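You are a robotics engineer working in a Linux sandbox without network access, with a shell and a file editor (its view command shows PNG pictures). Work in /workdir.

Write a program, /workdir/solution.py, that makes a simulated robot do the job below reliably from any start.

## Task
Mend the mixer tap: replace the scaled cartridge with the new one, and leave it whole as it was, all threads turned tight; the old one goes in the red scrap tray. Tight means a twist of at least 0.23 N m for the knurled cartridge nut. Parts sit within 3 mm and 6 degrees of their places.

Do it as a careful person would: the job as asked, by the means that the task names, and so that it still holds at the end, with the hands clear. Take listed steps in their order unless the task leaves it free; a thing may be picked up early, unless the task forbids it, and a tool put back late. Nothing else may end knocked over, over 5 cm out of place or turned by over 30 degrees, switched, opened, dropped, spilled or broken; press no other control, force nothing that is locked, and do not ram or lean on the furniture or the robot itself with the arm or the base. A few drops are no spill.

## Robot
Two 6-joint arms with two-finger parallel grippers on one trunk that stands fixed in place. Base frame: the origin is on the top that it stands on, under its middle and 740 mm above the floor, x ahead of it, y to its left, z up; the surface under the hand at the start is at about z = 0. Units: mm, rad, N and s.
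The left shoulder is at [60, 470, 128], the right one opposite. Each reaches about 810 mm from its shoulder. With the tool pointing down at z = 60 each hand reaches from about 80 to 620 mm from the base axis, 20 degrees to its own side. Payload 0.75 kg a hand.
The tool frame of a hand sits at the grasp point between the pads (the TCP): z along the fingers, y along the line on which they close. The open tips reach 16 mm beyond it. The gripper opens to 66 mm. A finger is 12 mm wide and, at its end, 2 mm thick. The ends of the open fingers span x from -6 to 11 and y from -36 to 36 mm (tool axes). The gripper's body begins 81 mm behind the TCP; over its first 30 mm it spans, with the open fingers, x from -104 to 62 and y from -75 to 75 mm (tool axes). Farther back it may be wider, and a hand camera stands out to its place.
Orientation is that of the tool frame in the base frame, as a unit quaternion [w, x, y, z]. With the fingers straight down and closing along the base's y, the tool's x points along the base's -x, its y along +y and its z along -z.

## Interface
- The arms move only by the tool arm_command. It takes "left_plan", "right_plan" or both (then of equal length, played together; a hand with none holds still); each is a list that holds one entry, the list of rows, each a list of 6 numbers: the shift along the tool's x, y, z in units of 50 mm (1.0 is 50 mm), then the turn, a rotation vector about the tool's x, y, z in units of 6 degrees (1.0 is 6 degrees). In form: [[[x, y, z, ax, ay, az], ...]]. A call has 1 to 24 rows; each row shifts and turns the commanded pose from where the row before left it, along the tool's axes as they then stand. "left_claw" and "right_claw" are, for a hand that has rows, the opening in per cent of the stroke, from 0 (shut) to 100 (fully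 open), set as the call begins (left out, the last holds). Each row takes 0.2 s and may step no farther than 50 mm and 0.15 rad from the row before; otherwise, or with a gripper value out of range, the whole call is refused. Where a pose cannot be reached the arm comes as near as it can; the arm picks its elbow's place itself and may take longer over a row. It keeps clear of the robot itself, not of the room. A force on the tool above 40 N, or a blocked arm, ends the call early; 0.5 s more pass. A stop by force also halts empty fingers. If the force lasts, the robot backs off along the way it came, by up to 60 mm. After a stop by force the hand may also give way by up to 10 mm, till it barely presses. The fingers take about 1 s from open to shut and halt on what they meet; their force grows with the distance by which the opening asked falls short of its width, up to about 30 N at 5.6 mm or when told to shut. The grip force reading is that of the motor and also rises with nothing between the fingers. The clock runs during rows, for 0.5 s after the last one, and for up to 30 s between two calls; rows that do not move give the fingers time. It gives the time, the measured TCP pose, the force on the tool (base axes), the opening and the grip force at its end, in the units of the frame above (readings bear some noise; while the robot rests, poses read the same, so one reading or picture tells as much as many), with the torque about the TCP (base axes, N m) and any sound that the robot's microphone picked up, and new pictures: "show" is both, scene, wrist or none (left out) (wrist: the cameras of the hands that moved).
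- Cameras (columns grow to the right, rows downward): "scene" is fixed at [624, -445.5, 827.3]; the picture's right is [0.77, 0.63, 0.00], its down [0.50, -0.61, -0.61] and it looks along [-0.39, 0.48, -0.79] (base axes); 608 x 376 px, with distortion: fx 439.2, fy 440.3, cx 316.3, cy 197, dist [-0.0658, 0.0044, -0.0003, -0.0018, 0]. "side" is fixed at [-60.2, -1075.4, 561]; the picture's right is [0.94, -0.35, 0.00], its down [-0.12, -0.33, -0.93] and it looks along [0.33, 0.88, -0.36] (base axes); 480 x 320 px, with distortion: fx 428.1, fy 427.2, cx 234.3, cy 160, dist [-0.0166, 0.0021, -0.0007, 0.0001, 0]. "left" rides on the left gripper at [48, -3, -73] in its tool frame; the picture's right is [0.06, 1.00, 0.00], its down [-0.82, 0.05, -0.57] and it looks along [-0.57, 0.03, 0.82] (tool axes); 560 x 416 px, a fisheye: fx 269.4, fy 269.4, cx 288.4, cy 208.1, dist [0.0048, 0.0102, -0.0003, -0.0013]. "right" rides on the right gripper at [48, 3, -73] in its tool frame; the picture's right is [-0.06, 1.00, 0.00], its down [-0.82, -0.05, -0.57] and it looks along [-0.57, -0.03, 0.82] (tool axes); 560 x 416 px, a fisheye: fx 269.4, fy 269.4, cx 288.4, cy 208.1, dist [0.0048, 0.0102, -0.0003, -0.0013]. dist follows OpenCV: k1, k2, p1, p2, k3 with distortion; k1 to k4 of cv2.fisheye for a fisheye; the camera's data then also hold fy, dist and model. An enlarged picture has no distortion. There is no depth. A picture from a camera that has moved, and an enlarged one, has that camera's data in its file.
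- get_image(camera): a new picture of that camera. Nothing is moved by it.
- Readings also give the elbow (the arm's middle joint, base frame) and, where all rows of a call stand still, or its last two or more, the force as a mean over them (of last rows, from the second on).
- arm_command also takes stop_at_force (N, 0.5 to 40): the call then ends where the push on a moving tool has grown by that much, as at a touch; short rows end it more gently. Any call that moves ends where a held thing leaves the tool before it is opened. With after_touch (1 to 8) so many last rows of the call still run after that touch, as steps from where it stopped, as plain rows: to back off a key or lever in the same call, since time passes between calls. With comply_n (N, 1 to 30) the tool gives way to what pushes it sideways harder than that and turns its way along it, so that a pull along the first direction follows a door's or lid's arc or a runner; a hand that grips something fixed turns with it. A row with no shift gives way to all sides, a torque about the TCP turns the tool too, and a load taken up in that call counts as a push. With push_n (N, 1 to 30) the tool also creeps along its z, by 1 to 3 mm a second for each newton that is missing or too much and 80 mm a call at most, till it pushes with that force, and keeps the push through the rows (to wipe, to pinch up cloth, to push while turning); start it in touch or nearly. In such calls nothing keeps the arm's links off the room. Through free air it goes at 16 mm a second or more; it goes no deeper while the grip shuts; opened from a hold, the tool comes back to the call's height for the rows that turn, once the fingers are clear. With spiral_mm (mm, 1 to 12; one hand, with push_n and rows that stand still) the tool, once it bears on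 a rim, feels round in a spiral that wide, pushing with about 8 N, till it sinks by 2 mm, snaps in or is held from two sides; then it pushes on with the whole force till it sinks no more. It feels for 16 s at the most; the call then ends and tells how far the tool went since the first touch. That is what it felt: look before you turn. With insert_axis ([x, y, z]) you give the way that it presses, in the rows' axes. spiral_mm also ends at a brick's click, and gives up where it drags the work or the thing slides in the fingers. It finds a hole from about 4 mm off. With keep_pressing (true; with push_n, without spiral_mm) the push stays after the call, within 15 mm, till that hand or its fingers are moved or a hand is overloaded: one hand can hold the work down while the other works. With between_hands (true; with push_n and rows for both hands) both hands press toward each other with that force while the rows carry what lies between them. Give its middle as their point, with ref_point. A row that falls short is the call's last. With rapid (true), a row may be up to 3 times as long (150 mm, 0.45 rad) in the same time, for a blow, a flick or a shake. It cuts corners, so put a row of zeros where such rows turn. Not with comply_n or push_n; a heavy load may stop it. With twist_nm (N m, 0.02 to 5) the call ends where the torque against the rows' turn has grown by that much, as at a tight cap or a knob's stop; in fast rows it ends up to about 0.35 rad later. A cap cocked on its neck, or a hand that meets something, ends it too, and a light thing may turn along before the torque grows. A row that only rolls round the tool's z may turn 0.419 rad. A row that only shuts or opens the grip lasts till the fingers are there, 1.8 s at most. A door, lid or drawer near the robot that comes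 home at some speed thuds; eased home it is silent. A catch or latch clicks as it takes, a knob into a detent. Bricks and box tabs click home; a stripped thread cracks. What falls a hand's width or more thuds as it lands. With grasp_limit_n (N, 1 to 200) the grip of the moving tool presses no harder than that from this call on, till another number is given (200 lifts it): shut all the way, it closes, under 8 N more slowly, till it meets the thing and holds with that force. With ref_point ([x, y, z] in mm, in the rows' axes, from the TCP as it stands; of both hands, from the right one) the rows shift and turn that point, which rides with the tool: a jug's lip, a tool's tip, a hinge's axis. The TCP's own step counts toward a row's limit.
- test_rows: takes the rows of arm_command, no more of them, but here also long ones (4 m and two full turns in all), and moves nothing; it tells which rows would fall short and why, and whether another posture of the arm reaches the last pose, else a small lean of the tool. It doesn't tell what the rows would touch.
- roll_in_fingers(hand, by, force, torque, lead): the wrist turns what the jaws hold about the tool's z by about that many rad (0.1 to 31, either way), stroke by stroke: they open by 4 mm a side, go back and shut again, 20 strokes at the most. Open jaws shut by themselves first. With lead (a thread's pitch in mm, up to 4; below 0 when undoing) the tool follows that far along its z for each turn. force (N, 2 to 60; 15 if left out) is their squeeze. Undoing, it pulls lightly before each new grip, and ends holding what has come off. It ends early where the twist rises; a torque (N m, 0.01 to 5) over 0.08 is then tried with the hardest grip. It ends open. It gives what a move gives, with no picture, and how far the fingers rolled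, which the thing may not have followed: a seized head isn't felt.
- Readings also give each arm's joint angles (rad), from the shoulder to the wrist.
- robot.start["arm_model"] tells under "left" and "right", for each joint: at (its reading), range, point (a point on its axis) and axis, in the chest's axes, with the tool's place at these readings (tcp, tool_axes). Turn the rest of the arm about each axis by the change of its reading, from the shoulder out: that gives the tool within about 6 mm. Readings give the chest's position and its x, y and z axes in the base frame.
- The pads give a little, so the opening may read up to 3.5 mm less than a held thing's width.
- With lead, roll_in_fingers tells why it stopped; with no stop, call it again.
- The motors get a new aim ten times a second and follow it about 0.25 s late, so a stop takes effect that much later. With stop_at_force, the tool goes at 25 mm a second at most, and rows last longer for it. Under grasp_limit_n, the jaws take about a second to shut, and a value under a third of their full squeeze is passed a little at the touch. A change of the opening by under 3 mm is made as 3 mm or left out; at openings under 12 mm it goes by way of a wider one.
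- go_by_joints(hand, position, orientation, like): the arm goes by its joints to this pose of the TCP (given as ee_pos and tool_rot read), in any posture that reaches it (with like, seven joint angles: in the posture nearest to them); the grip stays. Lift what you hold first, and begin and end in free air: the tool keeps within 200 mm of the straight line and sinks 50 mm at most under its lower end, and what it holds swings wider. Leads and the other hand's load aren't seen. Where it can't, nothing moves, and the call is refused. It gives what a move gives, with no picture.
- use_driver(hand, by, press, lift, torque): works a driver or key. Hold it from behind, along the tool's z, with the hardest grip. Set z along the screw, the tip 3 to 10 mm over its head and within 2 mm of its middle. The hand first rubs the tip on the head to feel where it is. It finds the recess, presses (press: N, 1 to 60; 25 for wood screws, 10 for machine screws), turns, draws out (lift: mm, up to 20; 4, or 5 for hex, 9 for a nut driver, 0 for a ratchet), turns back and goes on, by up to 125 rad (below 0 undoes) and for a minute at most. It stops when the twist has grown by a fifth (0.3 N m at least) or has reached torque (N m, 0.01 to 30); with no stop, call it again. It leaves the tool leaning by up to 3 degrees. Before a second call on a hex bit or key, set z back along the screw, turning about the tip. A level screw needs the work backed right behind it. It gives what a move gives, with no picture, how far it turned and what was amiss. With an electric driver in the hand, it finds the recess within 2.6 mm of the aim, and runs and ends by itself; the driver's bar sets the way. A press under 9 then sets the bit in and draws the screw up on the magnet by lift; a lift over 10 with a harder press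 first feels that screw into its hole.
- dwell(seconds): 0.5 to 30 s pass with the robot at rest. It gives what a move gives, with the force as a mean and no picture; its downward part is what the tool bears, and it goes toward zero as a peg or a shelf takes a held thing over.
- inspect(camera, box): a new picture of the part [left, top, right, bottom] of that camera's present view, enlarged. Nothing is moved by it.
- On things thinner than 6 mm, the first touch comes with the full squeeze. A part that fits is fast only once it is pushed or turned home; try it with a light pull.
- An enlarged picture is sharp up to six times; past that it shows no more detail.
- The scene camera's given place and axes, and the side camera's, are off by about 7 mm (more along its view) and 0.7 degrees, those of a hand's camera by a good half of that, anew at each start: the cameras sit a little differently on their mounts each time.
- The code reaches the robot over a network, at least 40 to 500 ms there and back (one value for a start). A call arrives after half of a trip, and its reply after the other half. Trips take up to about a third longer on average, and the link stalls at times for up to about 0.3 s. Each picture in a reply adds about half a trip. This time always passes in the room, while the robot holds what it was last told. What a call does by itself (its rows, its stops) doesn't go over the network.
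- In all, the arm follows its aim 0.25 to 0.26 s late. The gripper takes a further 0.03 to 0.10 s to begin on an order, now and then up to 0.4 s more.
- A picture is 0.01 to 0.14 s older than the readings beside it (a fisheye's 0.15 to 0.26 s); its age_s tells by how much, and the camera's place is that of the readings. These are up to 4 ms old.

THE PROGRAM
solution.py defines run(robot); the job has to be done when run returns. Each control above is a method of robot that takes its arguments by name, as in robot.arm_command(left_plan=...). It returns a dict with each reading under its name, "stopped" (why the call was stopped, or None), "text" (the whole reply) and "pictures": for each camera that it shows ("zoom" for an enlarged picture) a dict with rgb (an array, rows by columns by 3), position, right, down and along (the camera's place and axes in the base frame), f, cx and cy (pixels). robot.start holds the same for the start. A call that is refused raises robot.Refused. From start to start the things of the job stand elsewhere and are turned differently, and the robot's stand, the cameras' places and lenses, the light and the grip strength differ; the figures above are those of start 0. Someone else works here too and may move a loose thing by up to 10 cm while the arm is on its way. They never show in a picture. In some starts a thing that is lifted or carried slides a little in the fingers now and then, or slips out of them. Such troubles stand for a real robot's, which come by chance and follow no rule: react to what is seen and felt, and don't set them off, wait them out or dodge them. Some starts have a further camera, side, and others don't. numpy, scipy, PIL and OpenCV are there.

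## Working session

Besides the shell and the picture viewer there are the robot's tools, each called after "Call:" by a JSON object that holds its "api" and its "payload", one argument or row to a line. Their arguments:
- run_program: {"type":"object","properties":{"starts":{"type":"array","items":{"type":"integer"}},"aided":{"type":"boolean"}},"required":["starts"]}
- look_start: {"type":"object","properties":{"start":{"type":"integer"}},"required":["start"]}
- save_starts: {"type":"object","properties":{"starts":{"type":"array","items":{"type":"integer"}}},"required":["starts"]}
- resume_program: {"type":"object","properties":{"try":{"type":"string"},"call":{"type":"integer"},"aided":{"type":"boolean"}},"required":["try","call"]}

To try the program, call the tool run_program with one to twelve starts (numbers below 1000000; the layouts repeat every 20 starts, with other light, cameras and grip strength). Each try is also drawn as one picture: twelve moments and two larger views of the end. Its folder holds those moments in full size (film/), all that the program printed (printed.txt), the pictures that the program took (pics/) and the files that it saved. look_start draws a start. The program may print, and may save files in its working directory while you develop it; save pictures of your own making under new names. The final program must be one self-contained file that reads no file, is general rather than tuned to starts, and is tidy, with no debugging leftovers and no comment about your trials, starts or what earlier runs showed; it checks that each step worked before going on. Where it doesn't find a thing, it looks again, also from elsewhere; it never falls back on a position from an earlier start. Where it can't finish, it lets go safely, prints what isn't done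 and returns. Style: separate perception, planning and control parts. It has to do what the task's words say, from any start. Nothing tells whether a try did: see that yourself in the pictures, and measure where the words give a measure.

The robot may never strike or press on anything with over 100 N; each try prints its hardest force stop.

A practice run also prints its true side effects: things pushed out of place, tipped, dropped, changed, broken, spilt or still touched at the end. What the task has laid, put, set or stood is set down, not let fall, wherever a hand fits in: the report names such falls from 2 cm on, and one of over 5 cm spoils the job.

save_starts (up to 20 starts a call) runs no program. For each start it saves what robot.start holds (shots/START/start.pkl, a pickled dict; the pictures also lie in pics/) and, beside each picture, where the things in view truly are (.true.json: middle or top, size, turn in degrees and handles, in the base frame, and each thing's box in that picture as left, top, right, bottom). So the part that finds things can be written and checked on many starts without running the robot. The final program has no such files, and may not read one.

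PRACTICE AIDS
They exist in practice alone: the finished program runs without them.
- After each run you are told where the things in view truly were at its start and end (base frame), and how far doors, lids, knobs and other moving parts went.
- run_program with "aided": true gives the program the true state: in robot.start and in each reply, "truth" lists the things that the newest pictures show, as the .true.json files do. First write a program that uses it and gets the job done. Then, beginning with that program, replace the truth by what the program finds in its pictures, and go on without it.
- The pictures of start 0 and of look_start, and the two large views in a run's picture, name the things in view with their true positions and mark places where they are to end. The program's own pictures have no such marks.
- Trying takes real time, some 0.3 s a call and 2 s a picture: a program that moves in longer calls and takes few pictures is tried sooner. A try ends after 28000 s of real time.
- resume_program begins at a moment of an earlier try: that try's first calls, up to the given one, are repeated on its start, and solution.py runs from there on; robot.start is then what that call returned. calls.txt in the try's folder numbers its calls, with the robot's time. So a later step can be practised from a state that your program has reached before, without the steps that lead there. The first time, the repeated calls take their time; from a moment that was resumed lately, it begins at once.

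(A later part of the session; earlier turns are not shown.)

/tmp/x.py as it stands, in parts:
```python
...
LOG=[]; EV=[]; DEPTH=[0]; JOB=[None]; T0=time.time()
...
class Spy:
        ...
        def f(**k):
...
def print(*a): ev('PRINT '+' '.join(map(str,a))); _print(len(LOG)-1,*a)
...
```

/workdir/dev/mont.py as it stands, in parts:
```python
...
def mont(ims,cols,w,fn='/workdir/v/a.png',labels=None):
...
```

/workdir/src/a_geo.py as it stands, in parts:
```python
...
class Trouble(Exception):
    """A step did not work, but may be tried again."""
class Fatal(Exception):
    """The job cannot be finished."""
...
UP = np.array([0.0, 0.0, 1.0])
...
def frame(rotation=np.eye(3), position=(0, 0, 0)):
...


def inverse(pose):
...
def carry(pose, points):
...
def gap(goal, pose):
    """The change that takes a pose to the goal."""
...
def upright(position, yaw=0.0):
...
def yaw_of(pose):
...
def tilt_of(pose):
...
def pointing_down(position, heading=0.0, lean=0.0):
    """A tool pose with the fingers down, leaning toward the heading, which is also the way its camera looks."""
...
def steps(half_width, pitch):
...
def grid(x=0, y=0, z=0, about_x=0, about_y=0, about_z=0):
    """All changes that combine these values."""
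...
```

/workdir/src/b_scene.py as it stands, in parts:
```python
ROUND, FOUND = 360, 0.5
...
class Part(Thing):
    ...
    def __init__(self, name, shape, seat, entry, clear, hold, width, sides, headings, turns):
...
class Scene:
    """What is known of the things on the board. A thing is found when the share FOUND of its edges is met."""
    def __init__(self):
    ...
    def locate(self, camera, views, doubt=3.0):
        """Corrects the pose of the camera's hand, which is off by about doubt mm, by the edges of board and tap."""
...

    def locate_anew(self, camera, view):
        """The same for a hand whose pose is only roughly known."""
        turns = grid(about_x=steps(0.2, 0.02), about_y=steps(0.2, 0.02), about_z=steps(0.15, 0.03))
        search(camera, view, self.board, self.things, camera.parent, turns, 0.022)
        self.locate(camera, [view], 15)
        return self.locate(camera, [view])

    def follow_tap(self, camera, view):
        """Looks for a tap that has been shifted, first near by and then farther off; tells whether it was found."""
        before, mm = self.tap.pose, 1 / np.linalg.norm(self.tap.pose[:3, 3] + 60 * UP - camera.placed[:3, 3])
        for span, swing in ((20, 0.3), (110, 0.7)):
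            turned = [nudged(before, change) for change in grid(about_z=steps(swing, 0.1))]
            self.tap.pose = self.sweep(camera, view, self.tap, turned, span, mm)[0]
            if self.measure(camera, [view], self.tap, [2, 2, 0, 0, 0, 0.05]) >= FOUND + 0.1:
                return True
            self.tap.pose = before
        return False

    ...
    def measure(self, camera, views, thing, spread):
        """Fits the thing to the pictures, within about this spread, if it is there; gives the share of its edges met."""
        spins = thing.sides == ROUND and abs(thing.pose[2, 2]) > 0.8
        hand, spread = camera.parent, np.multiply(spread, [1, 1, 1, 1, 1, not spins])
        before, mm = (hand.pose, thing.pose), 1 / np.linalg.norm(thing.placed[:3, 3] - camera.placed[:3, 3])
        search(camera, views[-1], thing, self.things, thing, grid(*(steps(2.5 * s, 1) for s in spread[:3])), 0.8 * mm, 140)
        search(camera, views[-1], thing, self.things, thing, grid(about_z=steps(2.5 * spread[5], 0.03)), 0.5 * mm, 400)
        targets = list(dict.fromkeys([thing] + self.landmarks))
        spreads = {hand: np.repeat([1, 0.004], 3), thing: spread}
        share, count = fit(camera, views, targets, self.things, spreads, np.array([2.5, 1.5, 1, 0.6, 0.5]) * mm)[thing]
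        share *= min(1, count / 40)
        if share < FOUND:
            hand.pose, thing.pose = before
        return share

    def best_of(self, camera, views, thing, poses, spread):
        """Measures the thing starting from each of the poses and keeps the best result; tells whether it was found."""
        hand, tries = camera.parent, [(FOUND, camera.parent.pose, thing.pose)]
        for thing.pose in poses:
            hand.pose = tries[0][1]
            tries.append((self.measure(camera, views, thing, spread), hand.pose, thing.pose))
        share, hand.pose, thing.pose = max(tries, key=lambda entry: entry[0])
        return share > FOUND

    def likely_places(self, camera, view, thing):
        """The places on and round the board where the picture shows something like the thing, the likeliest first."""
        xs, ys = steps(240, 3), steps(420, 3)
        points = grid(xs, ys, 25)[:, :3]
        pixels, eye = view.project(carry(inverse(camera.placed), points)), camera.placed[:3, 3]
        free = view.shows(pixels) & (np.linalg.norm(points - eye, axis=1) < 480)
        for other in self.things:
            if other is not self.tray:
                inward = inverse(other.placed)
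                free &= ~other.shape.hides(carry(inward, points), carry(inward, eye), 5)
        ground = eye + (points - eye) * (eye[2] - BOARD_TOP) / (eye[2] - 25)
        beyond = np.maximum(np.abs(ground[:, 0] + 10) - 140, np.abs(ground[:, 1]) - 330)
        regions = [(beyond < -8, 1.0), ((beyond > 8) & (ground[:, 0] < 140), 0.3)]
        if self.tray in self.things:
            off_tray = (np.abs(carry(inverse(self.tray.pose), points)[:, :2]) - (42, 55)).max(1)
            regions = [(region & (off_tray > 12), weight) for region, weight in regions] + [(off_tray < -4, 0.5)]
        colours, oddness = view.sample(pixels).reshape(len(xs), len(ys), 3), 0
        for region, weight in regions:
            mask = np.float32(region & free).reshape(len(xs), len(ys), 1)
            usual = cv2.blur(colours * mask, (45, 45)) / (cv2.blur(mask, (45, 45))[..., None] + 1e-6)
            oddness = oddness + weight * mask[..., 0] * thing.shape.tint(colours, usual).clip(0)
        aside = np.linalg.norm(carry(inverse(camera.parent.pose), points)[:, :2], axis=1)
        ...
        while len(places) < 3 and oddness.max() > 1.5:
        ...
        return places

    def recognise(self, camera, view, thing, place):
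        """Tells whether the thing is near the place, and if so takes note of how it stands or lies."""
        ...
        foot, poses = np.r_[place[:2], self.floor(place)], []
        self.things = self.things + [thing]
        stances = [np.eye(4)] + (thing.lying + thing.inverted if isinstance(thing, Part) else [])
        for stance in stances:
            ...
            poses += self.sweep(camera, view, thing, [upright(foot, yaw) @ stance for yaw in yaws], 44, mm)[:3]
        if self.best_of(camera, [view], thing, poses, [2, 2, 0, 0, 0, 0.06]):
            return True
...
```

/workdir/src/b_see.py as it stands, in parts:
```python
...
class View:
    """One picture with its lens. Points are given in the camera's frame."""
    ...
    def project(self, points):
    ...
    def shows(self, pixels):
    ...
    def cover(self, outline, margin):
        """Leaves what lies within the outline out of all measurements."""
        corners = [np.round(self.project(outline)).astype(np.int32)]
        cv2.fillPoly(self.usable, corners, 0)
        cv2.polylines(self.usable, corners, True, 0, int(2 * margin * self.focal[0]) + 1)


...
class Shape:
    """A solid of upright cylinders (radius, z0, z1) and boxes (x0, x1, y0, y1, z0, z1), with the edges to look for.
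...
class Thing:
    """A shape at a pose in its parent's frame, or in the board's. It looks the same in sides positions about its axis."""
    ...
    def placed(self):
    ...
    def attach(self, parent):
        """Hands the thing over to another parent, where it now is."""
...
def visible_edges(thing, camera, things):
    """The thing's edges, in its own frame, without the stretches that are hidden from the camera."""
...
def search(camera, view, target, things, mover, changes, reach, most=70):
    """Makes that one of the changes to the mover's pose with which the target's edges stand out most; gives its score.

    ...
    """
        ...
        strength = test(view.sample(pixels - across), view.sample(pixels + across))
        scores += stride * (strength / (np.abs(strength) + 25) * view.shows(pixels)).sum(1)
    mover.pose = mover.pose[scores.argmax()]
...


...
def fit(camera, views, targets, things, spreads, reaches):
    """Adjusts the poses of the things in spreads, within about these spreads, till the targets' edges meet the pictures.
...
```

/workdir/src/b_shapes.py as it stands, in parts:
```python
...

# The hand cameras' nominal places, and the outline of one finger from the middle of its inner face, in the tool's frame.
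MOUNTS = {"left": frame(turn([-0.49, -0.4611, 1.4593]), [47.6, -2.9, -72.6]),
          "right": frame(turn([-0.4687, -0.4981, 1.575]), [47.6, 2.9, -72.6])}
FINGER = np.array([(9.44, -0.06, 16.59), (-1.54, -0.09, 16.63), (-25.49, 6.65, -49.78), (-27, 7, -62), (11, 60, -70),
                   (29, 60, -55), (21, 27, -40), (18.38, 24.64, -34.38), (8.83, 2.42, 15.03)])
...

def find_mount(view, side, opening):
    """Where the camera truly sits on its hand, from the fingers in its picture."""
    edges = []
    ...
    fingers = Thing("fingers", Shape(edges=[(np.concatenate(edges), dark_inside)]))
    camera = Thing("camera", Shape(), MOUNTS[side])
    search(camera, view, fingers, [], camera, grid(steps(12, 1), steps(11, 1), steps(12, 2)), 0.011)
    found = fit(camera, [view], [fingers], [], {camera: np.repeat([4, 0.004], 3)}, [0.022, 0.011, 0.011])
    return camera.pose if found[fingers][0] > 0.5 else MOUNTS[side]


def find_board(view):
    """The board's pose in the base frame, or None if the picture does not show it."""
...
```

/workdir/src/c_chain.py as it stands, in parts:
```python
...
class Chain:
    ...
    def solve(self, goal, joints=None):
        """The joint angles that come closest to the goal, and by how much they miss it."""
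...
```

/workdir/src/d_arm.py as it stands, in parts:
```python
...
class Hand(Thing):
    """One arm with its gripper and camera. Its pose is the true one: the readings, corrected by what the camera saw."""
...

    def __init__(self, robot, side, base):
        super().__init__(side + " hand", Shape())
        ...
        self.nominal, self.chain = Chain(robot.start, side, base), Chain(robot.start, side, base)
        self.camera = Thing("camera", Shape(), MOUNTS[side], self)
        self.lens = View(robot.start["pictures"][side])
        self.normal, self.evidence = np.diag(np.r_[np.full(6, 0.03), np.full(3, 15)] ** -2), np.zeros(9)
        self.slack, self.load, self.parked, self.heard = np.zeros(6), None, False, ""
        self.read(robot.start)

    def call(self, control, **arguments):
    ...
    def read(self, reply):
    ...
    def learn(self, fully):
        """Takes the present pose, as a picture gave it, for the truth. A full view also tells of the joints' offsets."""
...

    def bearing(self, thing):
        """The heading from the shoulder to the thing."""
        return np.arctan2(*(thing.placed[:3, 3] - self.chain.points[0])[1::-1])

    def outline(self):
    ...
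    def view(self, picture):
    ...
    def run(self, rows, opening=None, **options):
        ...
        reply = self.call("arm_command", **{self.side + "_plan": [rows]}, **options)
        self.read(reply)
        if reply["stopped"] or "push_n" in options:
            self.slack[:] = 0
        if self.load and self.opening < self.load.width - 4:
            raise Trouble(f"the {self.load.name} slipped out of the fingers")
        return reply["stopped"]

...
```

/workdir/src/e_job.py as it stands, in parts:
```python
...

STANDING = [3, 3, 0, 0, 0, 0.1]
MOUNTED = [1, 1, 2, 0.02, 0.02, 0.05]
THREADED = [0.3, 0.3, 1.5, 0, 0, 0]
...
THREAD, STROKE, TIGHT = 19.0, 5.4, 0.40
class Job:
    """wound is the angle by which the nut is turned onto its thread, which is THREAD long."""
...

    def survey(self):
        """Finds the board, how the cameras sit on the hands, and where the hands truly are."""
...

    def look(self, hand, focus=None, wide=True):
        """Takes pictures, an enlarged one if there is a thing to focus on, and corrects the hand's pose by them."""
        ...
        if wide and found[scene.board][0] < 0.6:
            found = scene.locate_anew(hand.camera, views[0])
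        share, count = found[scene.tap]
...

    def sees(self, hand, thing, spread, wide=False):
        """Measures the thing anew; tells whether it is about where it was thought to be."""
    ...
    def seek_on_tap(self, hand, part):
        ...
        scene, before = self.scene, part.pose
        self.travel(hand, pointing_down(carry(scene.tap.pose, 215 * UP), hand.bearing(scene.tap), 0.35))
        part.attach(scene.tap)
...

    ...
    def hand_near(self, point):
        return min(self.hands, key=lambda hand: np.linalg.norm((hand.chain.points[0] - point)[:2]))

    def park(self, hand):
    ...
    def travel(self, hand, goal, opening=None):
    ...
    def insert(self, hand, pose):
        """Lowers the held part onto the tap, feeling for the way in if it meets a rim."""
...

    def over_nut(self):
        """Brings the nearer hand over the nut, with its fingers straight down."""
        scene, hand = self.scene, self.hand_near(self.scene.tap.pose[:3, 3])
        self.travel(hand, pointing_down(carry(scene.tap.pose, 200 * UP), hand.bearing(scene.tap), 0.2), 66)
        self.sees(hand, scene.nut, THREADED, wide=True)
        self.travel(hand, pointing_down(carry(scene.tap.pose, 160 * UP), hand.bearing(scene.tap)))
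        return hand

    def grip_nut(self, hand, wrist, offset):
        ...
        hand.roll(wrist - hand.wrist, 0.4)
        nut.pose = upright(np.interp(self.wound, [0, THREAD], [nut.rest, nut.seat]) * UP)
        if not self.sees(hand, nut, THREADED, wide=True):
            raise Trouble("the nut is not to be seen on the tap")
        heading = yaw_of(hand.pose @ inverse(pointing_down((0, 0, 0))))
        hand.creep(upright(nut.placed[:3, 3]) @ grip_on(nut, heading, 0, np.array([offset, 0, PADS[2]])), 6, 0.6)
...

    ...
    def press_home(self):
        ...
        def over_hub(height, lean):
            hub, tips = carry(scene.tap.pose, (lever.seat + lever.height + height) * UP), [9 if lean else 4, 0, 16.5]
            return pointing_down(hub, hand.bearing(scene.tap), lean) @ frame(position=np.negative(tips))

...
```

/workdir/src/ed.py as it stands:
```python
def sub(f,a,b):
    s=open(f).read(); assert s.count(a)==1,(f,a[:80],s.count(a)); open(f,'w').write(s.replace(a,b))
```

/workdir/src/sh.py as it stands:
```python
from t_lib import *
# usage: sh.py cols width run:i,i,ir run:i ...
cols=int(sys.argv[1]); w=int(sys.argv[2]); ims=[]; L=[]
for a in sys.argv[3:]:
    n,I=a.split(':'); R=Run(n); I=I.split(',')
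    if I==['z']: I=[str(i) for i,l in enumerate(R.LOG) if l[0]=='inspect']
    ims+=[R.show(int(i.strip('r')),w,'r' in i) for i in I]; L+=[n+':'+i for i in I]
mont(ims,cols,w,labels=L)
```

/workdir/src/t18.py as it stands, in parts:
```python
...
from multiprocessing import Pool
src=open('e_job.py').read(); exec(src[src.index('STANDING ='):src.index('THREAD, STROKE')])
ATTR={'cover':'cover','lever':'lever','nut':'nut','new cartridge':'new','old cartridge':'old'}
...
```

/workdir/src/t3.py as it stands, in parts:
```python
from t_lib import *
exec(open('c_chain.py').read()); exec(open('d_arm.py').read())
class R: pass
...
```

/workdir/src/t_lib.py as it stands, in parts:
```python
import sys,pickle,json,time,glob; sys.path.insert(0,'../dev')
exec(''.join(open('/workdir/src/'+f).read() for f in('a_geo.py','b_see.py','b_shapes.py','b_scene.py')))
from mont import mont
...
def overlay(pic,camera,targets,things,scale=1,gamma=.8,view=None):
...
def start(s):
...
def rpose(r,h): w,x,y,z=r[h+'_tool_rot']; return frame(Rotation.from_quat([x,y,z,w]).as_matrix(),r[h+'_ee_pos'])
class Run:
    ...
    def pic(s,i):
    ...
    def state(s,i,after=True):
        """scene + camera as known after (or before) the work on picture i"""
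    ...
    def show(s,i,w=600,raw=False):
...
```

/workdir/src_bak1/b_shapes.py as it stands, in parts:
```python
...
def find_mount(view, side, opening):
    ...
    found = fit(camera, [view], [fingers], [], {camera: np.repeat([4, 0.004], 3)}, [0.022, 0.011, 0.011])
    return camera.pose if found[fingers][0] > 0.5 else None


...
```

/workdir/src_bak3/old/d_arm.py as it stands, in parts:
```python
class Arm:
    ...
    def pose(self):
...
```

View /workdir/v/a.png

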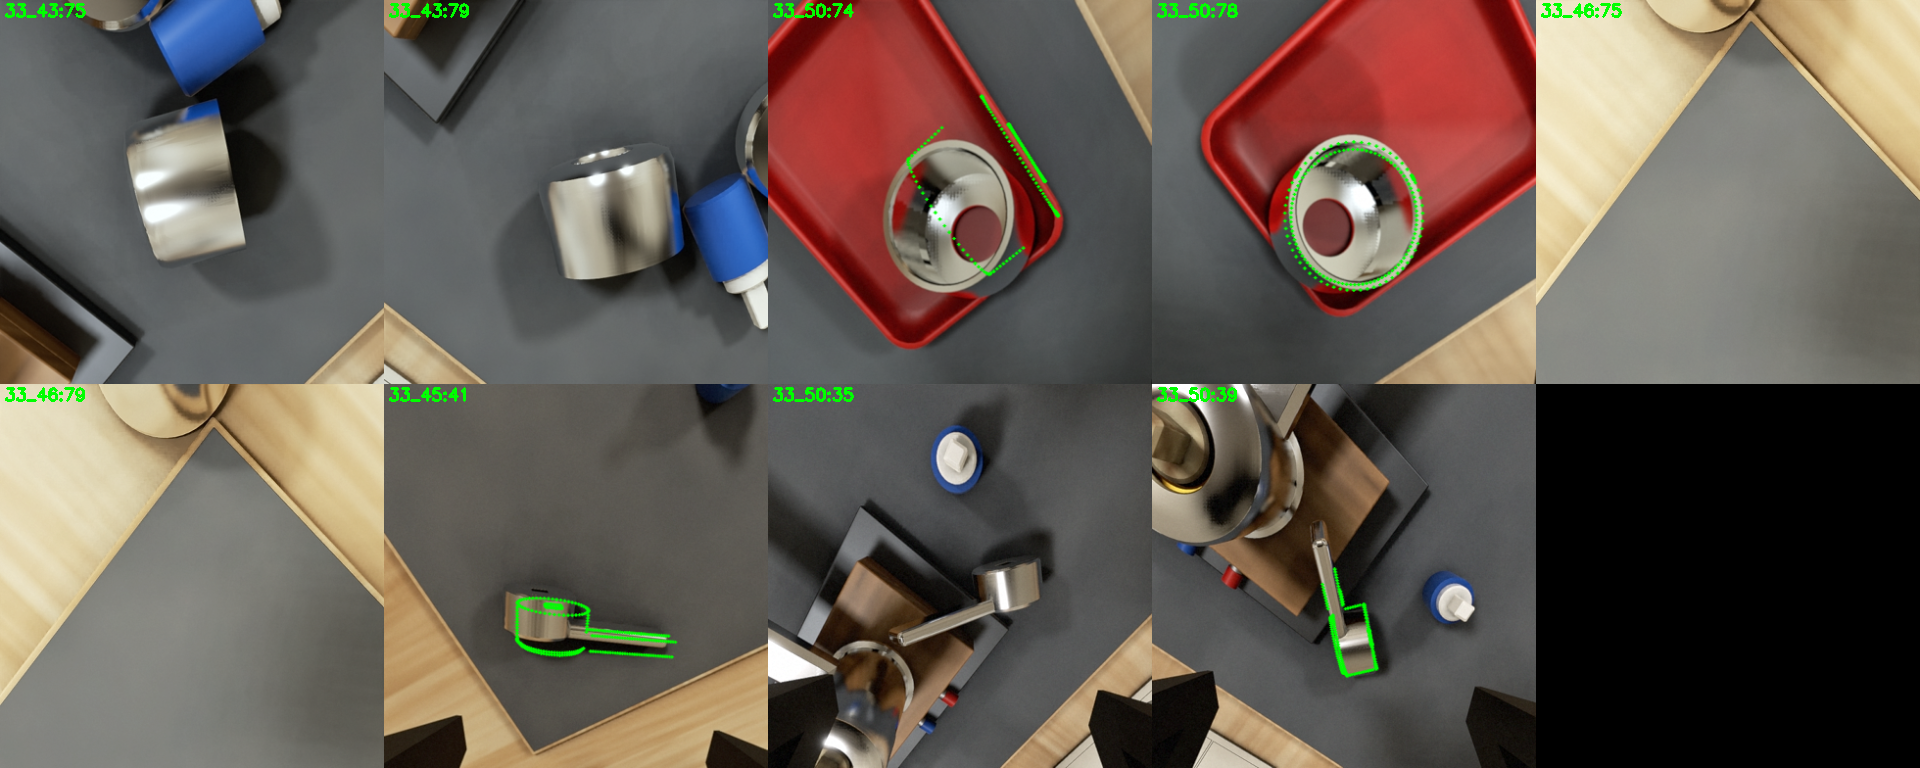

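```bash
cd /workdir/src; python3 - <<'E'
import sys; sys.path.insert(0,'.')
from t_lib import *
E=[]
for s in list(range(20))+list(range(1000,1020)):
    S,T=start(s); E.append([gap(inverse(rpose(S,h))@View(S['pictures'][h]).pose,MOUNTS[h])*[1,1,1,57,57,57] for h in('left','right')])
print(np.abs(E).max(0))
from ed import sub
s=open('b_shapes.py').read(); a=s.index("# The hand cameras' nominal"); b=s.index('FINGER = ')
open('b_shapes.py','w').write(s[:a]+"# The outline of one finger from the middle of its inner face, in the tool's frame.\n"+s[b:])
sub('b_shapes.py','''def find_mount(view, side, opening):
    """Where the camera truly sits on its hand, from the fingers in its picture."""''','''def find_mount(view, nominal, opening):
    """Where the camera truly sits on its hand, from the fingers in its picture; None if they cannot be made out."""''')
sub('b_shapes.py','Shape(), MOUNTS[side])','Shape(), nominal)')
sub('b_shapes.py','> 0.5 else MOUNTS[side]','> 0.5 else None')
sub('b_scene.py','''    def locate_anew(self, camera, view):
        """The same for a hand whose pose is only roughly known."""
        turns = grid(about_x=steps(0.2, 0.02), about_y=steps(0.2, 0.02), about_z=steps(0.15, 0.03))
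        search(camera, view, self.board, self.things, camera.parent, turns, 0.022)
        self.locate(camera, [view], 15)
        return self.locate(camera, [view])
''','''    def locate_anew(self, camera, view, guesses):
        """The same for a hand of whose pose there are only rough guesses."""
        turns = grid(about_x=steps(0.2, 0.02), about_y=steps(0.2, 0.02), about_z=steps(0.15, 0.03))
        hand, tap, tries = camera.parent, self.tap.pose, []
        for hand.pose in guesses:
            self.tap.pose = tap
            search(camera, view, self.board, self.things, hand, turns, 0.022)
            self.locate(camera, [view], 15)
            found = self.locate(camera, [view])
            tries.append((found[self.board][1] + found[self.tap][1], hand.pose, self.tap.pose, found))
        _, hand.pose, self.tap.pose, found = max(tries, key=lambda entry: entry[0])
        return found
''')
sub('d_arm.py','def __init__(self, robot, side, base):','def __init__(self, robot, side, base, reply):')
sub('d_arm.py','''        self.camera = Thing("camera", Shape(), MOUNTS[side], self)
        self.lens = View(robot.start["pictures"][side])
''','')
sub('d_arm.py','''        self.read(robot.start)
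''','''        self.read(reply)
        self.lens = View(reply["pictures"][side])
        self.camera = Thing("camera", Shape(), base @ self.lens.pose)
        self.camera.attach(self)
''')
sub('d_arm.py','''    def bearing(self, thing):
        """The heading from the shoulder to the thing."""
        return np.arctan2(*(thing.placed[:3, 3] - self.chain.points[0])[1::-1])
''','''    def over(self, point, height, lean=0.0):
        """The pose at this height over the point, heading away from the shoulder."""
        return pointing_down([*point[:2], height], np.arctan2(*(point - self.chain.points[0])[1::-1]), lean)
''')
s=open('e_job.py').read(); a=s.index("    def survey(self):"); b=s.index('    def look(self')
open('e_job.py','w').write(s[:a]+'''    def find_hands(self, reply):
        """The hands with their true poses and those of their cameras, or None if the reply's pictures do not give them."""
        scene, pictures, hands, shares = self.scene, reply["pictures"], [], []
        boards = [board for board in map(find_board, map(View, pictures.values())) if board is not None]
        if not boards:
            return None
        middle = upright(np.median([board[:3, 3] for board in boards], 0), np.median([yaw_of(board) for board in boards]))
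        for side in ("left", "right"):
            hand = Hand(self.robot, side, inverse(middle), reply)
            hand.camera.pose = find_mount(hand.lens, hand.camera.pose, hand.opening)
            if hand.camera.pose is None:
                return None
            guesses = [inverse(board) @ middle @ hand.pose for board in [middle, *boards]]
            found = scene.locate_anew(hand.camera, hand.view(pictures[side]), guesses)
            hand.learn(True)
            hands.append(hand)
            shares.append((found[scene.board][0], found[scene.tap][0]))
        on_board, on_tap = np.transpose(shares)
        return hands if on_board.min() > 0.6 and on_tap.max() > 0.45 else None

    def survey(self):
        """Finds the board and the tap; the hands turn their cameras another way for each further try."""
        hands = self.find_hands(self.robot.start)
        for way in (1, -2, 3, -4):
            if hands is None:
                rows = [[[0, 0, 0, 0, 0, np.sign(way)]] * 4 * abs(way) + [[0] * 6] * 3]
                hands = self.find_hands(self.robot.arm_command(left_plan=rows, right_plan=rows, show="both"))
        if hands is None:
            raise Fatal("the cameras do not show the tap on its board")
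        self.hands = hands

'''+s[b:])
sub('e_job.py','scene.locate_anew(hand.camera, views[0])','scene.locate_anew(hand.camera, views[0], [hand.pose])')
sub('e_job.py','pointing_down(carry(scene.tap.pose, 215 * UP), hand.bearing(scene.tap), 0.35)','hand.over(scene.tap.pose[:3, 3], 215, 0.35)')
sub('e_job.py','''        return min(self.hands, key=lambda hand: np.linalg.norm((hand.chain.points[0] - point)[:2]))
''','''        """The hand that reaches over the point with the less stretched arm."""
        def stretch(hand):
            joints, miss = hand.chain.solve(hand.over(point, 160))
            return miss / 50 - joints[2]

        return min(self.hands, key=stretch)
''')
sub('e_job.py','''        self.travel(hand, pointing_down(carry(scene.tap.pose, 200 * UP), hand.bearing(scene.tap), 0.2), 66)
        self.sees(hand, scene.nut, THREADED, wide=True)
        self.travel(hand, pointing_down(carry(scene.tap.pose, 160 * UP), hand.bearing(scene.tap)))
        return hand
''','''        self.travel(hand, hand.over(scene.tap.pose[:3, 3], 200, 0.2), 66)
        self.see_nut(hand)
        self.travel(hand, hand.over(scene.tap.pose[:3, 3], 160))
        return hand
''')
sub('e_job.py','''        nut.pose = upright(np.interp(self.wound, [0, THREAD], [nut.rest, nut.seat]) * UP)
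        if not self.sees(hand, nut, THREADED, wide=True):
            raise Trouble("the nut is not to be seen on the tap")
''','''        self.see_nut(hand)
''')
sub('e_job.py','''    def over_nut(self):''','''    def see_nut(self, hand):
        nut = self.scene.nut
        nut.pose = upright(np.interp(self.wound, [0, THREAD], [nut.rest, nut.seat]) * UP)
        if not self.sees(hand, nut, THREADED, wide=True):
            raise Trouble("the nut is not to be seen on the tap")

    def over_nut(self):''')
sub('e_job.py','''            hub, tips = carry(scene.tap.pose, (lever.seat + lever.height + height) * UP), [9 if lean else 4, 0, 16.5]
            return pointing_down(hub, hand.bearing(scene.tap), lean) @ frame(position=np.negative(tips))''','''            tips = frame(position=[9 if lean else 4, 0, 16.5])
            return hand.over(scene.tap.pose[:3, 3], lever.seat + lever.height + height, lean) @ inverse(tips)''')
E
grep -n "bearing(\|MOUNTS" *.py | grep -v "^t[0-9]\|^x"
cat > t13.py <<'E'
# offline regression test of the start-up perception on the saved starts: t13.py [noside]
from t_lib import *
from multiprocessing import Pool
exec(''.join(open(f).read() for f in('c_chain.py','d_arm.py','e_job.py')))
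class Robot: pass
def one(s):
    if isinstance(s,str):
        S=dict(Run(s).LOG[0][2]); S['pictures']={c:dict(p,rgb=cv2.imdecode(p['rgb'],1)) for c,p in S['pictures'].items()}; tap=np.array({'35_83':[270,30,0],'35_79':[370,-20,0]}[s])
    else: S,T=start(s); tap=np.array(T['grey work board']['centre'])+[10,0,-11]
    if 'noside' in sys.argv: S['pictures'].pop('side',0)
    r=Robot(); r.start=S; j=Job(r); F=[]; la=j.scene.locate_anew
    def spy(*a): f=la(*a); F.append([f[j.scene.board][0],f[j.scene.tap][0]]); return f
    j.scene.locate_anew=spy; t=time.process_time(); H=j.find_hands(S)
    if H is None: return s,None,F
    j.hands=H; b=inverse(H[0].base); E=[gap(h.pose,frame(position=-tap)@rpose(S,h.side)) for h in H]
    return s,[np.hypot(*(b[:2,3]-tap[:2])),abs(57*yaw_of(b)),max(np.linalg.norm(e[:3]) for e in E),57*max(np.linalg.norm(e[3:]) for e in E),np.hypot(*j.scene.tap.pose[:2,3]),(j.hand_near(np.zeros(3)).side=='left')!=(tap[1]>0),time.process_time()-t],F
res=Pool(2).map(one,['35_83','35_79']+list(range(40))+list(range(1000,1060)))
print('failed',[(s,np.round(F,2).tolist()) for s,a,F in res if a is None]); ok=[r for r in res if r[1]]; A=np.array([a for _,a,_ in ok])
for k,n in enumerate('base yaw hand turn tap wronghand cpu'.split()): print(n,np.percentile(A[:,k],[50,90,100]),[ok[i][0] for i in np.argsort(-A[:,k])[:3]],A[:,k].sum() if k==5 else '')
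F=np.array([r[2] for r in ok]); print('min board',np.sort(F[:,:,0].min(1))[:5],'max tap',np.sort(F[:,:,1].max(1))[:5],'min tap',np.sort(F[:,:,1].min(1))[:8])
E
time python3 t13.py noside
```

```text
[[3.12 1.17 3.51 0.16 0.14 0.11]
 [0.56 0.48 0.64 0.17 0.15 0.13]]
failed []
base [10.66 21.5  37.95] [1009, 1007, 1049] 
yaw [0.53 2.04 5.02] [1029, 1009, 9] 
hand [ 7.7  11.14 50.43] [37, 1037, 1017] 
turn [4.5  6.45 7.57] [1009, 9, 35] 
tap [1.08 2.3  3.46] [1043, 1023, 1026] 
wronghand [0. 0. 0.] ['35_83', '35_79', 0] 0.0
cpu [3.1  3.37 3.61] [27, 4, 1012] 
min board [0.95 0.96 0.96 0.96 0.96] max tap [0.55 0.56 0.57 0.57 0.57] min tap [0.35 0.39 0.43 0.47 0.48 0.49 0.5  0.5 ]
real	2m42.894s
user	5m4.332s
sys	0m12.426s
```

```bash
cd /workdir/src; cat > t19.py <<'E'
from t_lib import *
exec(''.join(open(f).read() for f in('c_chain.py','d_arm.py','e_job.py')))
class Robot: pass
ims=[]
for s in map(int,sys.argv[1:]):
    S,T=start(s); S['pictures'].pop('side'); r=Robot(); r.start=S; j=Job(r); H=j.find_hands(S); tap=np.array(T['grey work board']['centre'])+[10,0,-11]
    for h in H: print(gap(h.pose,frame(position=-tap)@rpose(S,h.side))*[1,1,1,57,57,57]); ims.append(overlay(S['pictures'][h.side],h.camera,j.scene.things,j.scene.things,1.4))
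    print(inverse(H[0].base)[:3,3]-tap,[find_board(View(p))[:2,3]-tap[:2] for p in S['pictures'].values()])
mont(ims,2,780)
E
python3 t19.py 37
```

```text
[-3.67 -6.89  1.58 -1.56 -1.28  3.15]
[ 35.55 -30.88 -18.06   3.39   0.32   3.31]
[-6.83  3.16  0.  ] [array([ -6.63, -12.96]), array([-6.83,  3.16]), array([-11.29,  30.07])]
```

View /workdir/v/a.png

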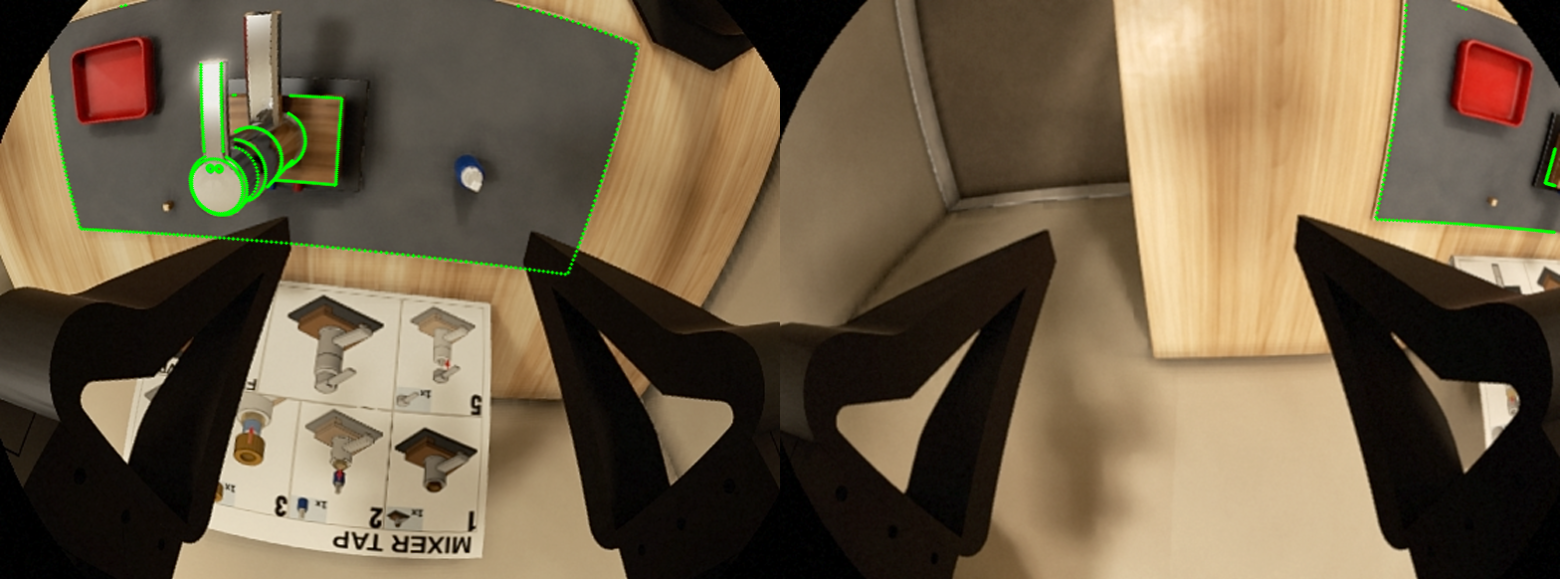

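```bash
cd /workdir/src; python3 - <<'E'
from ed import sub
s=open('b_scene.py').read(); a=s.index("    def locate_anew"); b=s.index('    def follow_tap')
open('b_scene.py','w').write(s[:a]+'''    def locate_anew(self, camera, view):
        """The same for a hand whose pose is only roughly known."""
        turns = grid(about_x=steps(0.2, 0.02), about_y=steps(0.2, 0.02), about_z=steps(0.15, 0.03))
        search(camera, view, self.board, self.things, camera.parent, turns, 0.022)
        self.locate(camera, [view], 15)
        return self.locate(camera, [view])

'''+s[b:])
sub('e_job.py','scene.locate_anew(hand.camera, views[0], [hand.pose])','scene.locate_anew(hand.camera, views[0])')
s=open('e_job.py').read(); a=s.index("    def find_hands("); b=s.index('    def look(self')
open('e_job.py','w').write(s[:a]+'''    def locate_hands(self, reply, board):
        """Makes hands that take the board to be at this pose, and scores how well their own pictures agree with that."""
        scene, score = Scene(), 0
        hands = [Hand(self.robot, side, inverse(board), reply) for side in ("left", "right")]
        for hand in hands:
            hand.camera.pose, reading = find_mount(hand.lens, hand.camera.pose, hand.opening), hand.pose
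            if hand.camera.pose is None:
                return 0, hands
            found = scene.locate_anew(hand.camera, hand.view(reply["pictures"][hand.side]))
            score += found[scene.board][1] + found[scene.tap][1] - 4 * np.linalg.norm(gap(hand.pose, reading)[:3])
            hand.learn(True)
        return score, hands

    def survey(self):
        """Finds the board and where the hands truly are. For a further try the hands turn their cameras another way."""
        reply = self.robot.start
        for swing in (0, 4, -8, 12, -16):
            if swing:
                rows = [[[0, 0, 0, 0, 0, int(np.sign(swing))]] * abs(swing) + [[0] * 6] * 3]
                reply = self.robot.arm_command(left_plan=rows, right_plan=rows, show="both")
            boards = [find_board(View(picture)) for picture in reply["pictures"].values()]
            tries = [self.locate_hands(reply, board) for board in boards if board is not None]
            score, hands = max(tries + [(0, [])], key=lambda entry: entry[0])
            if score > 250:
                self.hands = hands
                return
        raise Fatal("the cameras do not show the tap on its board")

'''+s[b:])
E
cat > t13.py <<'E'
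# offline regression test of the start-up perception on the saved starts: t13.py [noside] [quick]
from t_lib import *
from multiprocessing import Pool
exec(''.join(open(f).read() for f in('c_chain.py','d_arm.py','e_job.py')))
class Robot: pass
def one(s):
    if isinstance(s,str):
        S=dict(Run(s).LOG[0][2]); S['pictures']={c:dict(p,rgb=cv2.imdecode(p['rgb'],1)) for c,p in S['pictures'].items()}; tap=np.array({'35_83':[270,30,0],'35_79':[370,-20,0]}[s])
    else: S,T=start(s); tap=np.array(T['grey work board']['centre'])+[10,0,-11]
    if 'noside' in sys.argv: S['pictures'].pop('side',0)
    r=Robot(); r.start=S; j=Job(r); F=[]; la=j.locate_hands
    def err(H): return max(np.linalg.norm(gap(h.pose,frame(position=-tap)@rpose(S,h.side))[:3]) for h in H)
    def spy(*a): f=la(*a); F.append((round(f[0]),round(err(f[1])))); return f
    j.locate_hands=spy; t=time.process_time()
    try: j.survey()
    except Exception as e: return s,None,F
    H=j.hands; b=inverse(H[0].base)
    return s,[np.hypot(*(b[:2,3]-tap[:2])),abs(57*yaw_of(b)),err(H),(j.hand_near(np.zeros(3)).side=='left')!=(tap[1]>0),time.process_time()-t],F
res=Pool(2).map(one,['35_83','35_79',37]+list(range(1000,1006)) if 'quick' in sys.argv else ['35_83','35_79']+list(range(40))+list(range(1000,1060)))
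print('failed',[(s,F) for s,a,F in res if a is None]); ok=[r for r in res if r[1]]; A=np.array([a for _,a,_ in ok])
for k,n in enumerate('base yaw hand wronghand cpu'.split()): print(n,np.percentile(A[:,k],[50,90,100]),[ok[i][0] for i in np.argsort(-A[:,k])[:3]])
print('lowest best',sorted((max(F),s) for s,_,F in res if F and not isinstance(s,str))[:6]); print('best wrong',sorted([(f,str(s)) for s,_,F in res for f in F if f[1]>25])[-8:])
E
time python3 t13.py noside
```

```text
failed []
base [ 9.44 18.07 36.6 ] [1055, 1026, 1040]
yaw [0.52 1.85 5.93] [1055, 38, 1058]
hand [ 7.69 11.03 27.47] [37, 1055, 1017]
wronghand [0. 0. 0.] ['35_83', '35_79', 0]
cpu [2.85 3.19 3.4 ] ['35_83', 13, 12]
lowest best [((358, 20), 1055), ((370, 10), 1026), ((395, 27), 37), ((413, 7), 1037), ((475, 7), 1009), ((481, 11), 26)]
best wrong [((332, 57), '1009'), ((334, 39), '15'), ((338, 53), '1057'), ((374, 44), '1029'), ((375, 28), '1049'), ((395, 27), '37'), ((398, 26), '1037'), ((400, 43), '1037')]
real	2m29.372s
user	4m40.122s
sys	0m10.193s
```

```bash
cd /workdir/src; python3 - <<'E'
from ed import sub
sub('b_scene.py','''        spins = thing.sides == ROUND and abs(thing.pose[2, 2]) > 0.8
        hand, spread = camera.parent, np.multiply(spread, [1, 1, 1, 1, 1, not spins])
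''','''        erect = abs(thing.pose[2, 2]) > 0.8
        hand, spread = camera.parent, np.minimum(spread, [np.inf] * 5 + [1.25 / thing.sides if erect else 0.1])
''')
sub('e_job.py','STANDING = [3, 3, 0, 0, 0, 0.1]\n','STANDING = [3, 3, 0, 0, 0, 2]\n')
sub('b_scene.py','poses, [2, 2, 0, 0, 0, 0.06]):','poses, [2, 2, 0, 0, 0, 2]):')
sub('b_see.py','''        scores += stride * (strength / (np.abs(strength) + 25) * view.shows(pixels)).sum(1)''','''        scores += stride * ((strength / (np.abs(strength) + 25) - 0.2) * view.shows(pixels)).sum(1)''')
E
awk '$1>=445 && $1<=453' ../runs/035_start74/trace.txt | cut -c1-150; python3 t9.py cov,lev; python3 sh.py 3 520 35_74:450r,451r
```

```text
445       locate W b 0.85/77 t 0.89/8 d[-1.   1.  -1.5 -0.2  0.2 -0. ] tap [ 3.2 -2.3] -2.0
445       measure lever 0.00 [ 55.9 280.9  10.4] y0 t0.3 d[0. 0. 0. 0. 0. 0.]
445 PRINT Trouble: the lever is not where it was
445 recover()
446   set_fingers(66) -> 63.8 at [ 55.1 280.6  86.4]
446 stand_up(lever)
447   travel(left hand,[ 72.9 264.9 200. ],66) miss [ 0.4 -0.8  6.5 -0.4 -0.8  0. ] q [ 0.77 -0.01  1.71 -0.02  1.6   0.02]
447   seek(left hand,lever)
449     locate W b 1.00/122 t 1.00/11 d[ 1.2 -0.3  1.1  0.2 -0.1  0.2] tap [ 3.3 -2.8] -1.9
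450     measure lever 0.57 [-36.2 298.5   9. ] y-139 t0.0 d[-0.9 -0.9  0.   0.   0.  -1.1]
450     measure lever 0.57 [-36.3 298.5   9. ] y-147 t0.0 d[-1.1 -1.1  0.   0.   0.  -3.8]
450     measure lever 0.57 [-36.3 298.5   9. ] y-146 t0.0 d[-0.1 -0.1  0.   0.   0.   8.3]
450     measure lever 0.26 [ 32.5 324.3  29. ] y5 t90.0 d[0. 0. 0. 0. 0. 0.]
450     measure lever 0.37 [  0.6 348.4  29. ] y176 t90.0 d[0. 0. 0. 0. 0. 0.]
450     measure lever 0.25 [ 35.9 325.3  29. ] y-1 t90.0 d[0. 0. 0. 0. 0. 0.]
450     measure lever 0.39 [ 45.  347.7  29. ] y7 t90.0 d[0. 0. 0. 0. 0. 0.]
450     measure lever 0.31 [ 25.8 348.5  29. ] y13 t90.0 d[0. 0. 0. 0. 0. 0.]
450     measure lever 0.34 [  1.  325.9  29. ] y-164 t90.0 d[0. 0. 0. 0. 0. 0.]
450     measure lever 0.44 [-35.4 299.4  31. ] y0 t180.0 d[0. 0. 0. 0. 0. 0.]
450     measure lever 0.43 [-35.2 299.6  31. ] y0 t180.0 d[0. 0. 0. 0. 0. 0.]
450     measure lever 0.43 [-38.8 300.1  31. ] y0 t180.0 d[0. 0. 0. 0. 0. 0.]
450     recognise(camera,lever) [-12. 303.  25.] True
450 move(lever)
450   pick(lever)
450     approach(left hand,lever,[ 0.6 -0.4 23. ])
452       travel(left hand,[-37.  298.5  87. ],64) miss [-1.2  0.2 -0.1  0.3  0.3  0. ] q [ 0.84 -0.2   2.31  0.18  1.21 -2.32]
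33_43 75 cover 90 rank -1 True 41 84 48 37 37 90 [-2.  3.  1.] 1.3 BAD
33_43 79 cover 90 rank -1 False 44 33 37 40 45 0 [ -31. -137.   92.] 1.6 BAD
33_50 74 cover 151 rank 0 True 48 67 52 75 62 90 [-15. -10.   0.] 1.7 BAD
33_50 78 cover 151 rank 0 True 46 48 47 51 70 180 [-1. -5. -7.] 1.6 BAD
33_46 75 cover 180 rank -1 True 30 68 49 65 34 90 [ 7. -6.  7.] 1.6 BAD
33_46 79 cover 180 rank -1 True 48 55 65 59 44 90 [10. -4.  7.] 1.7 BAD
33_45 41 lever 90 rank 0 True 26 26 31 50 53 50 30 27 26 39 35 38 90 [-4.  9. -0.] 5.7 BAD
33_50 35 lever 90 rank 0 False 25 0 28 31 40 28 40 38 33 26 28 1 0 [-48. -77. 112.] 5.5 BAD
33_50 39 lever 90 rank 0 True 31 25 27 49 33 33 62 62 51 39 45 28 90 [ -4.  -6. -19.] 5.4 BAD
40 ranks [ 4 32  3  1] min best 0.53 cpu 6.1Traceback (most recent call last):
  File "/workdir/src/sh.py", line 7, in <module>
    ims+=[R.show(int(i.strip('r')),w,'r' in i) for i in I]; L+=[n+':'+i for i in I]
          ~~~~~~^^^^^^^^^^^^^^^^^^^^^^^^^^^^^^
  File "/workdir/src/t_lib.py", line 43, in show
    sc,cam=s.state(i); p=s.pic(i)[1]
           ~~~~~~~^^^
  File "/workdir/src/t_lib.py", line 37, in state
    return sc,cams[s.LOG[i][1]['camera']]
                   ~~~~~~~~~~~^^^^^^^^^^
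KeyError: 'camera'
```

```bash
cd /workdir/src; cat > t20.py <<'E'
from t_lib import *
ims=[]
for n,i,name,place in(('35_74',450,'lever',[-12,303,25]),):
    R=Run(n); sc,cam=R.state(i,False); th=getattr(sc,name); th.parent=None; m=sc.measure
    def mm(*a): r=m(*a); print('%.2f %.0f %.0f'%(r,57*yaw_of(th.pose),57*tilt_of(th.pose)),end=' | '); return r
    sc.measure=mm; v=R.view(i,cam); print(sc.recognise(cam,v,th,np.array(place,float)))
    ims+=[overlay(R.pic(i)[1],cam,[th],sc.things,1.3,view=v),R.show(i,700,True)]
mont(ims,2,700)
E
python3 t20.py
```

```text
0.65 -69 0 | 0.62 17 0 | 0.66 6 0 | 0.42 175 90 | 0.37 169 90 | 0.25 5 90 | 0.40 7 90 | 0.30 13 90 | 0.30 -169 90 | 0.40 0 179 | 0.36 0 179 | 0.39 0 179 | True
```

View /workdir/v/a.png

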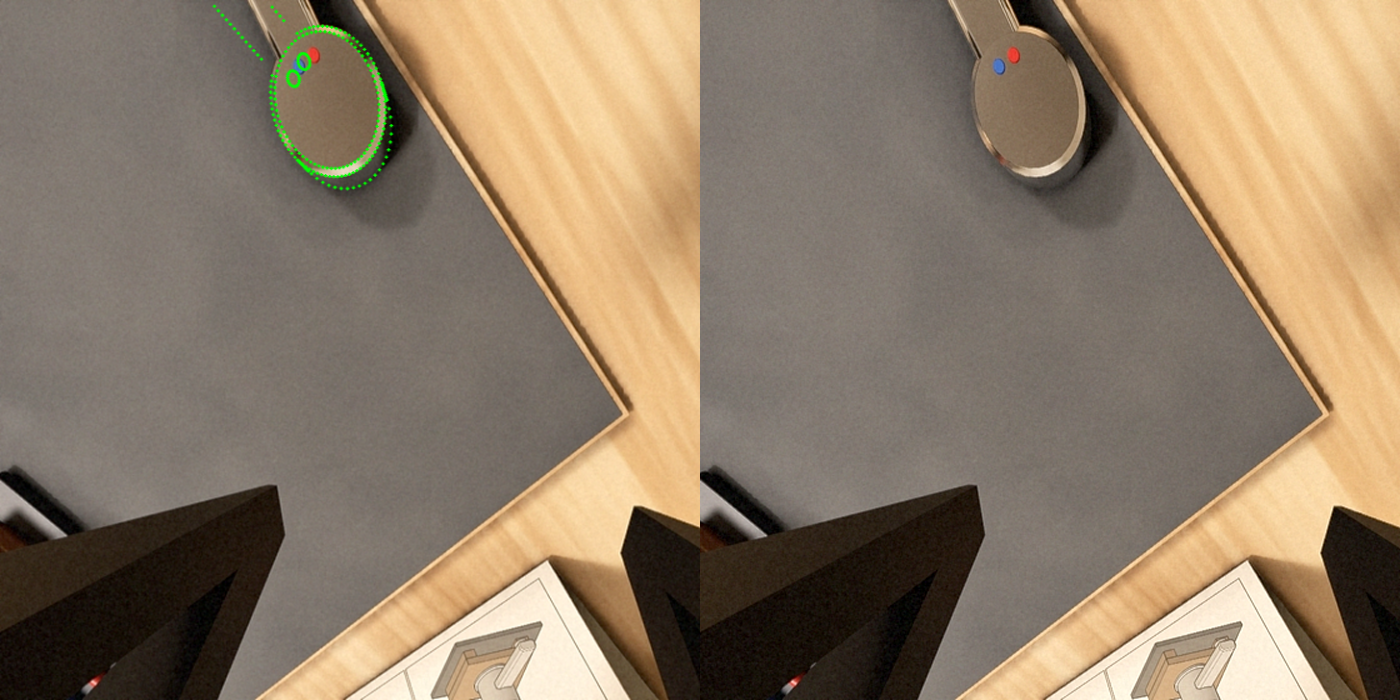

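```bash
cd /workdir/src; python3 - <<'E'
from ed import sub
sub('b_scene.py','''        search(camera, views[-1], thing, self.things, thing, grid(about_z=steps(2.5 * spread[5], 0.03)), 0.5 * mm, 400)
''','''        if spread[5] > 0.2:
            fit(camera, views, [thing], self.things, {thing: spread * [1, 1, 1, 1, 1, 0]}, np.array([2, 1]) * mm)
        search(camera, views[-1], thing, self.things, thing, grid(about_z=steps(2.5 * spread[5], 0.02)), 0.6 * mm, 400)
''')
sub('b_scene.py','''    def best_of(self, camera, views, thing, poses, spread):''','''    def best_of(self, camera, views, thing, poses, spread, least=FOUND):''')
sub('b_scene.py','[(FOUND, camera.parent.pose, thing.pose)]','[(least, camera.parent.pose, thing.pose)]')
sub('b_scene.py','return share > FOUND','return share > least')
sub('b_scene.py','''        self.things = self.things + [thing]
        stances''','''        for other in self.things:
            for edge, _ in visible_edges(other, camera, self.things):
                view.blot(carry(inverse(camera.placed) @ other.placed, edge[:, 0]), 4.5 * mm)
        self.things = self.things + [thing]
        stances''')
sub('b_scene.py','poses, [2, 2, 0, 0, 0, 2]):','poses, [2, 2, 0, 0, 0, 2], FOUND + 0.1):')
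sub('b_see.py','''        cv2.polylines(self.usable, corners, True, 0, int(2 * margin * self.focal[0]) + 1)
''','''        self.blot(outline, margin)

    def blot(self, points, margin):
        """Leaves what lies within this angle of the points out of all measurements."""
        for column, row in self.project(points):
            cv2.circle(self.usable, (round(column), round(row)), round(margin * self.focal[0]), 0, -1)
''')
sub('b_see.py','''        corners = [np.round(self.project(outline)).astype(np.int32)]
        cv2.fillPoly(self.usable, corners, 0)
''','''        cv2.fillPoly(self.usable, [np.round(self.project(outline)).astype(np.int32)], 0)
''')
E
grep -n "loop(outline, 3)\|loop(o,3)\|loop(f,3)" d_arm.py t_lib.py
```

```text
d_arm.py:68:            view.cover(carry(inverse(self.camera.pose), loop(outline, 3)[:, 0]), 0.012)
t_lib.py:40:        for o in finger_outlines(cam.parent.opening): v.cover(carry(inverse(cam.pose),loop(o,3)[:,0]),0.012)
```

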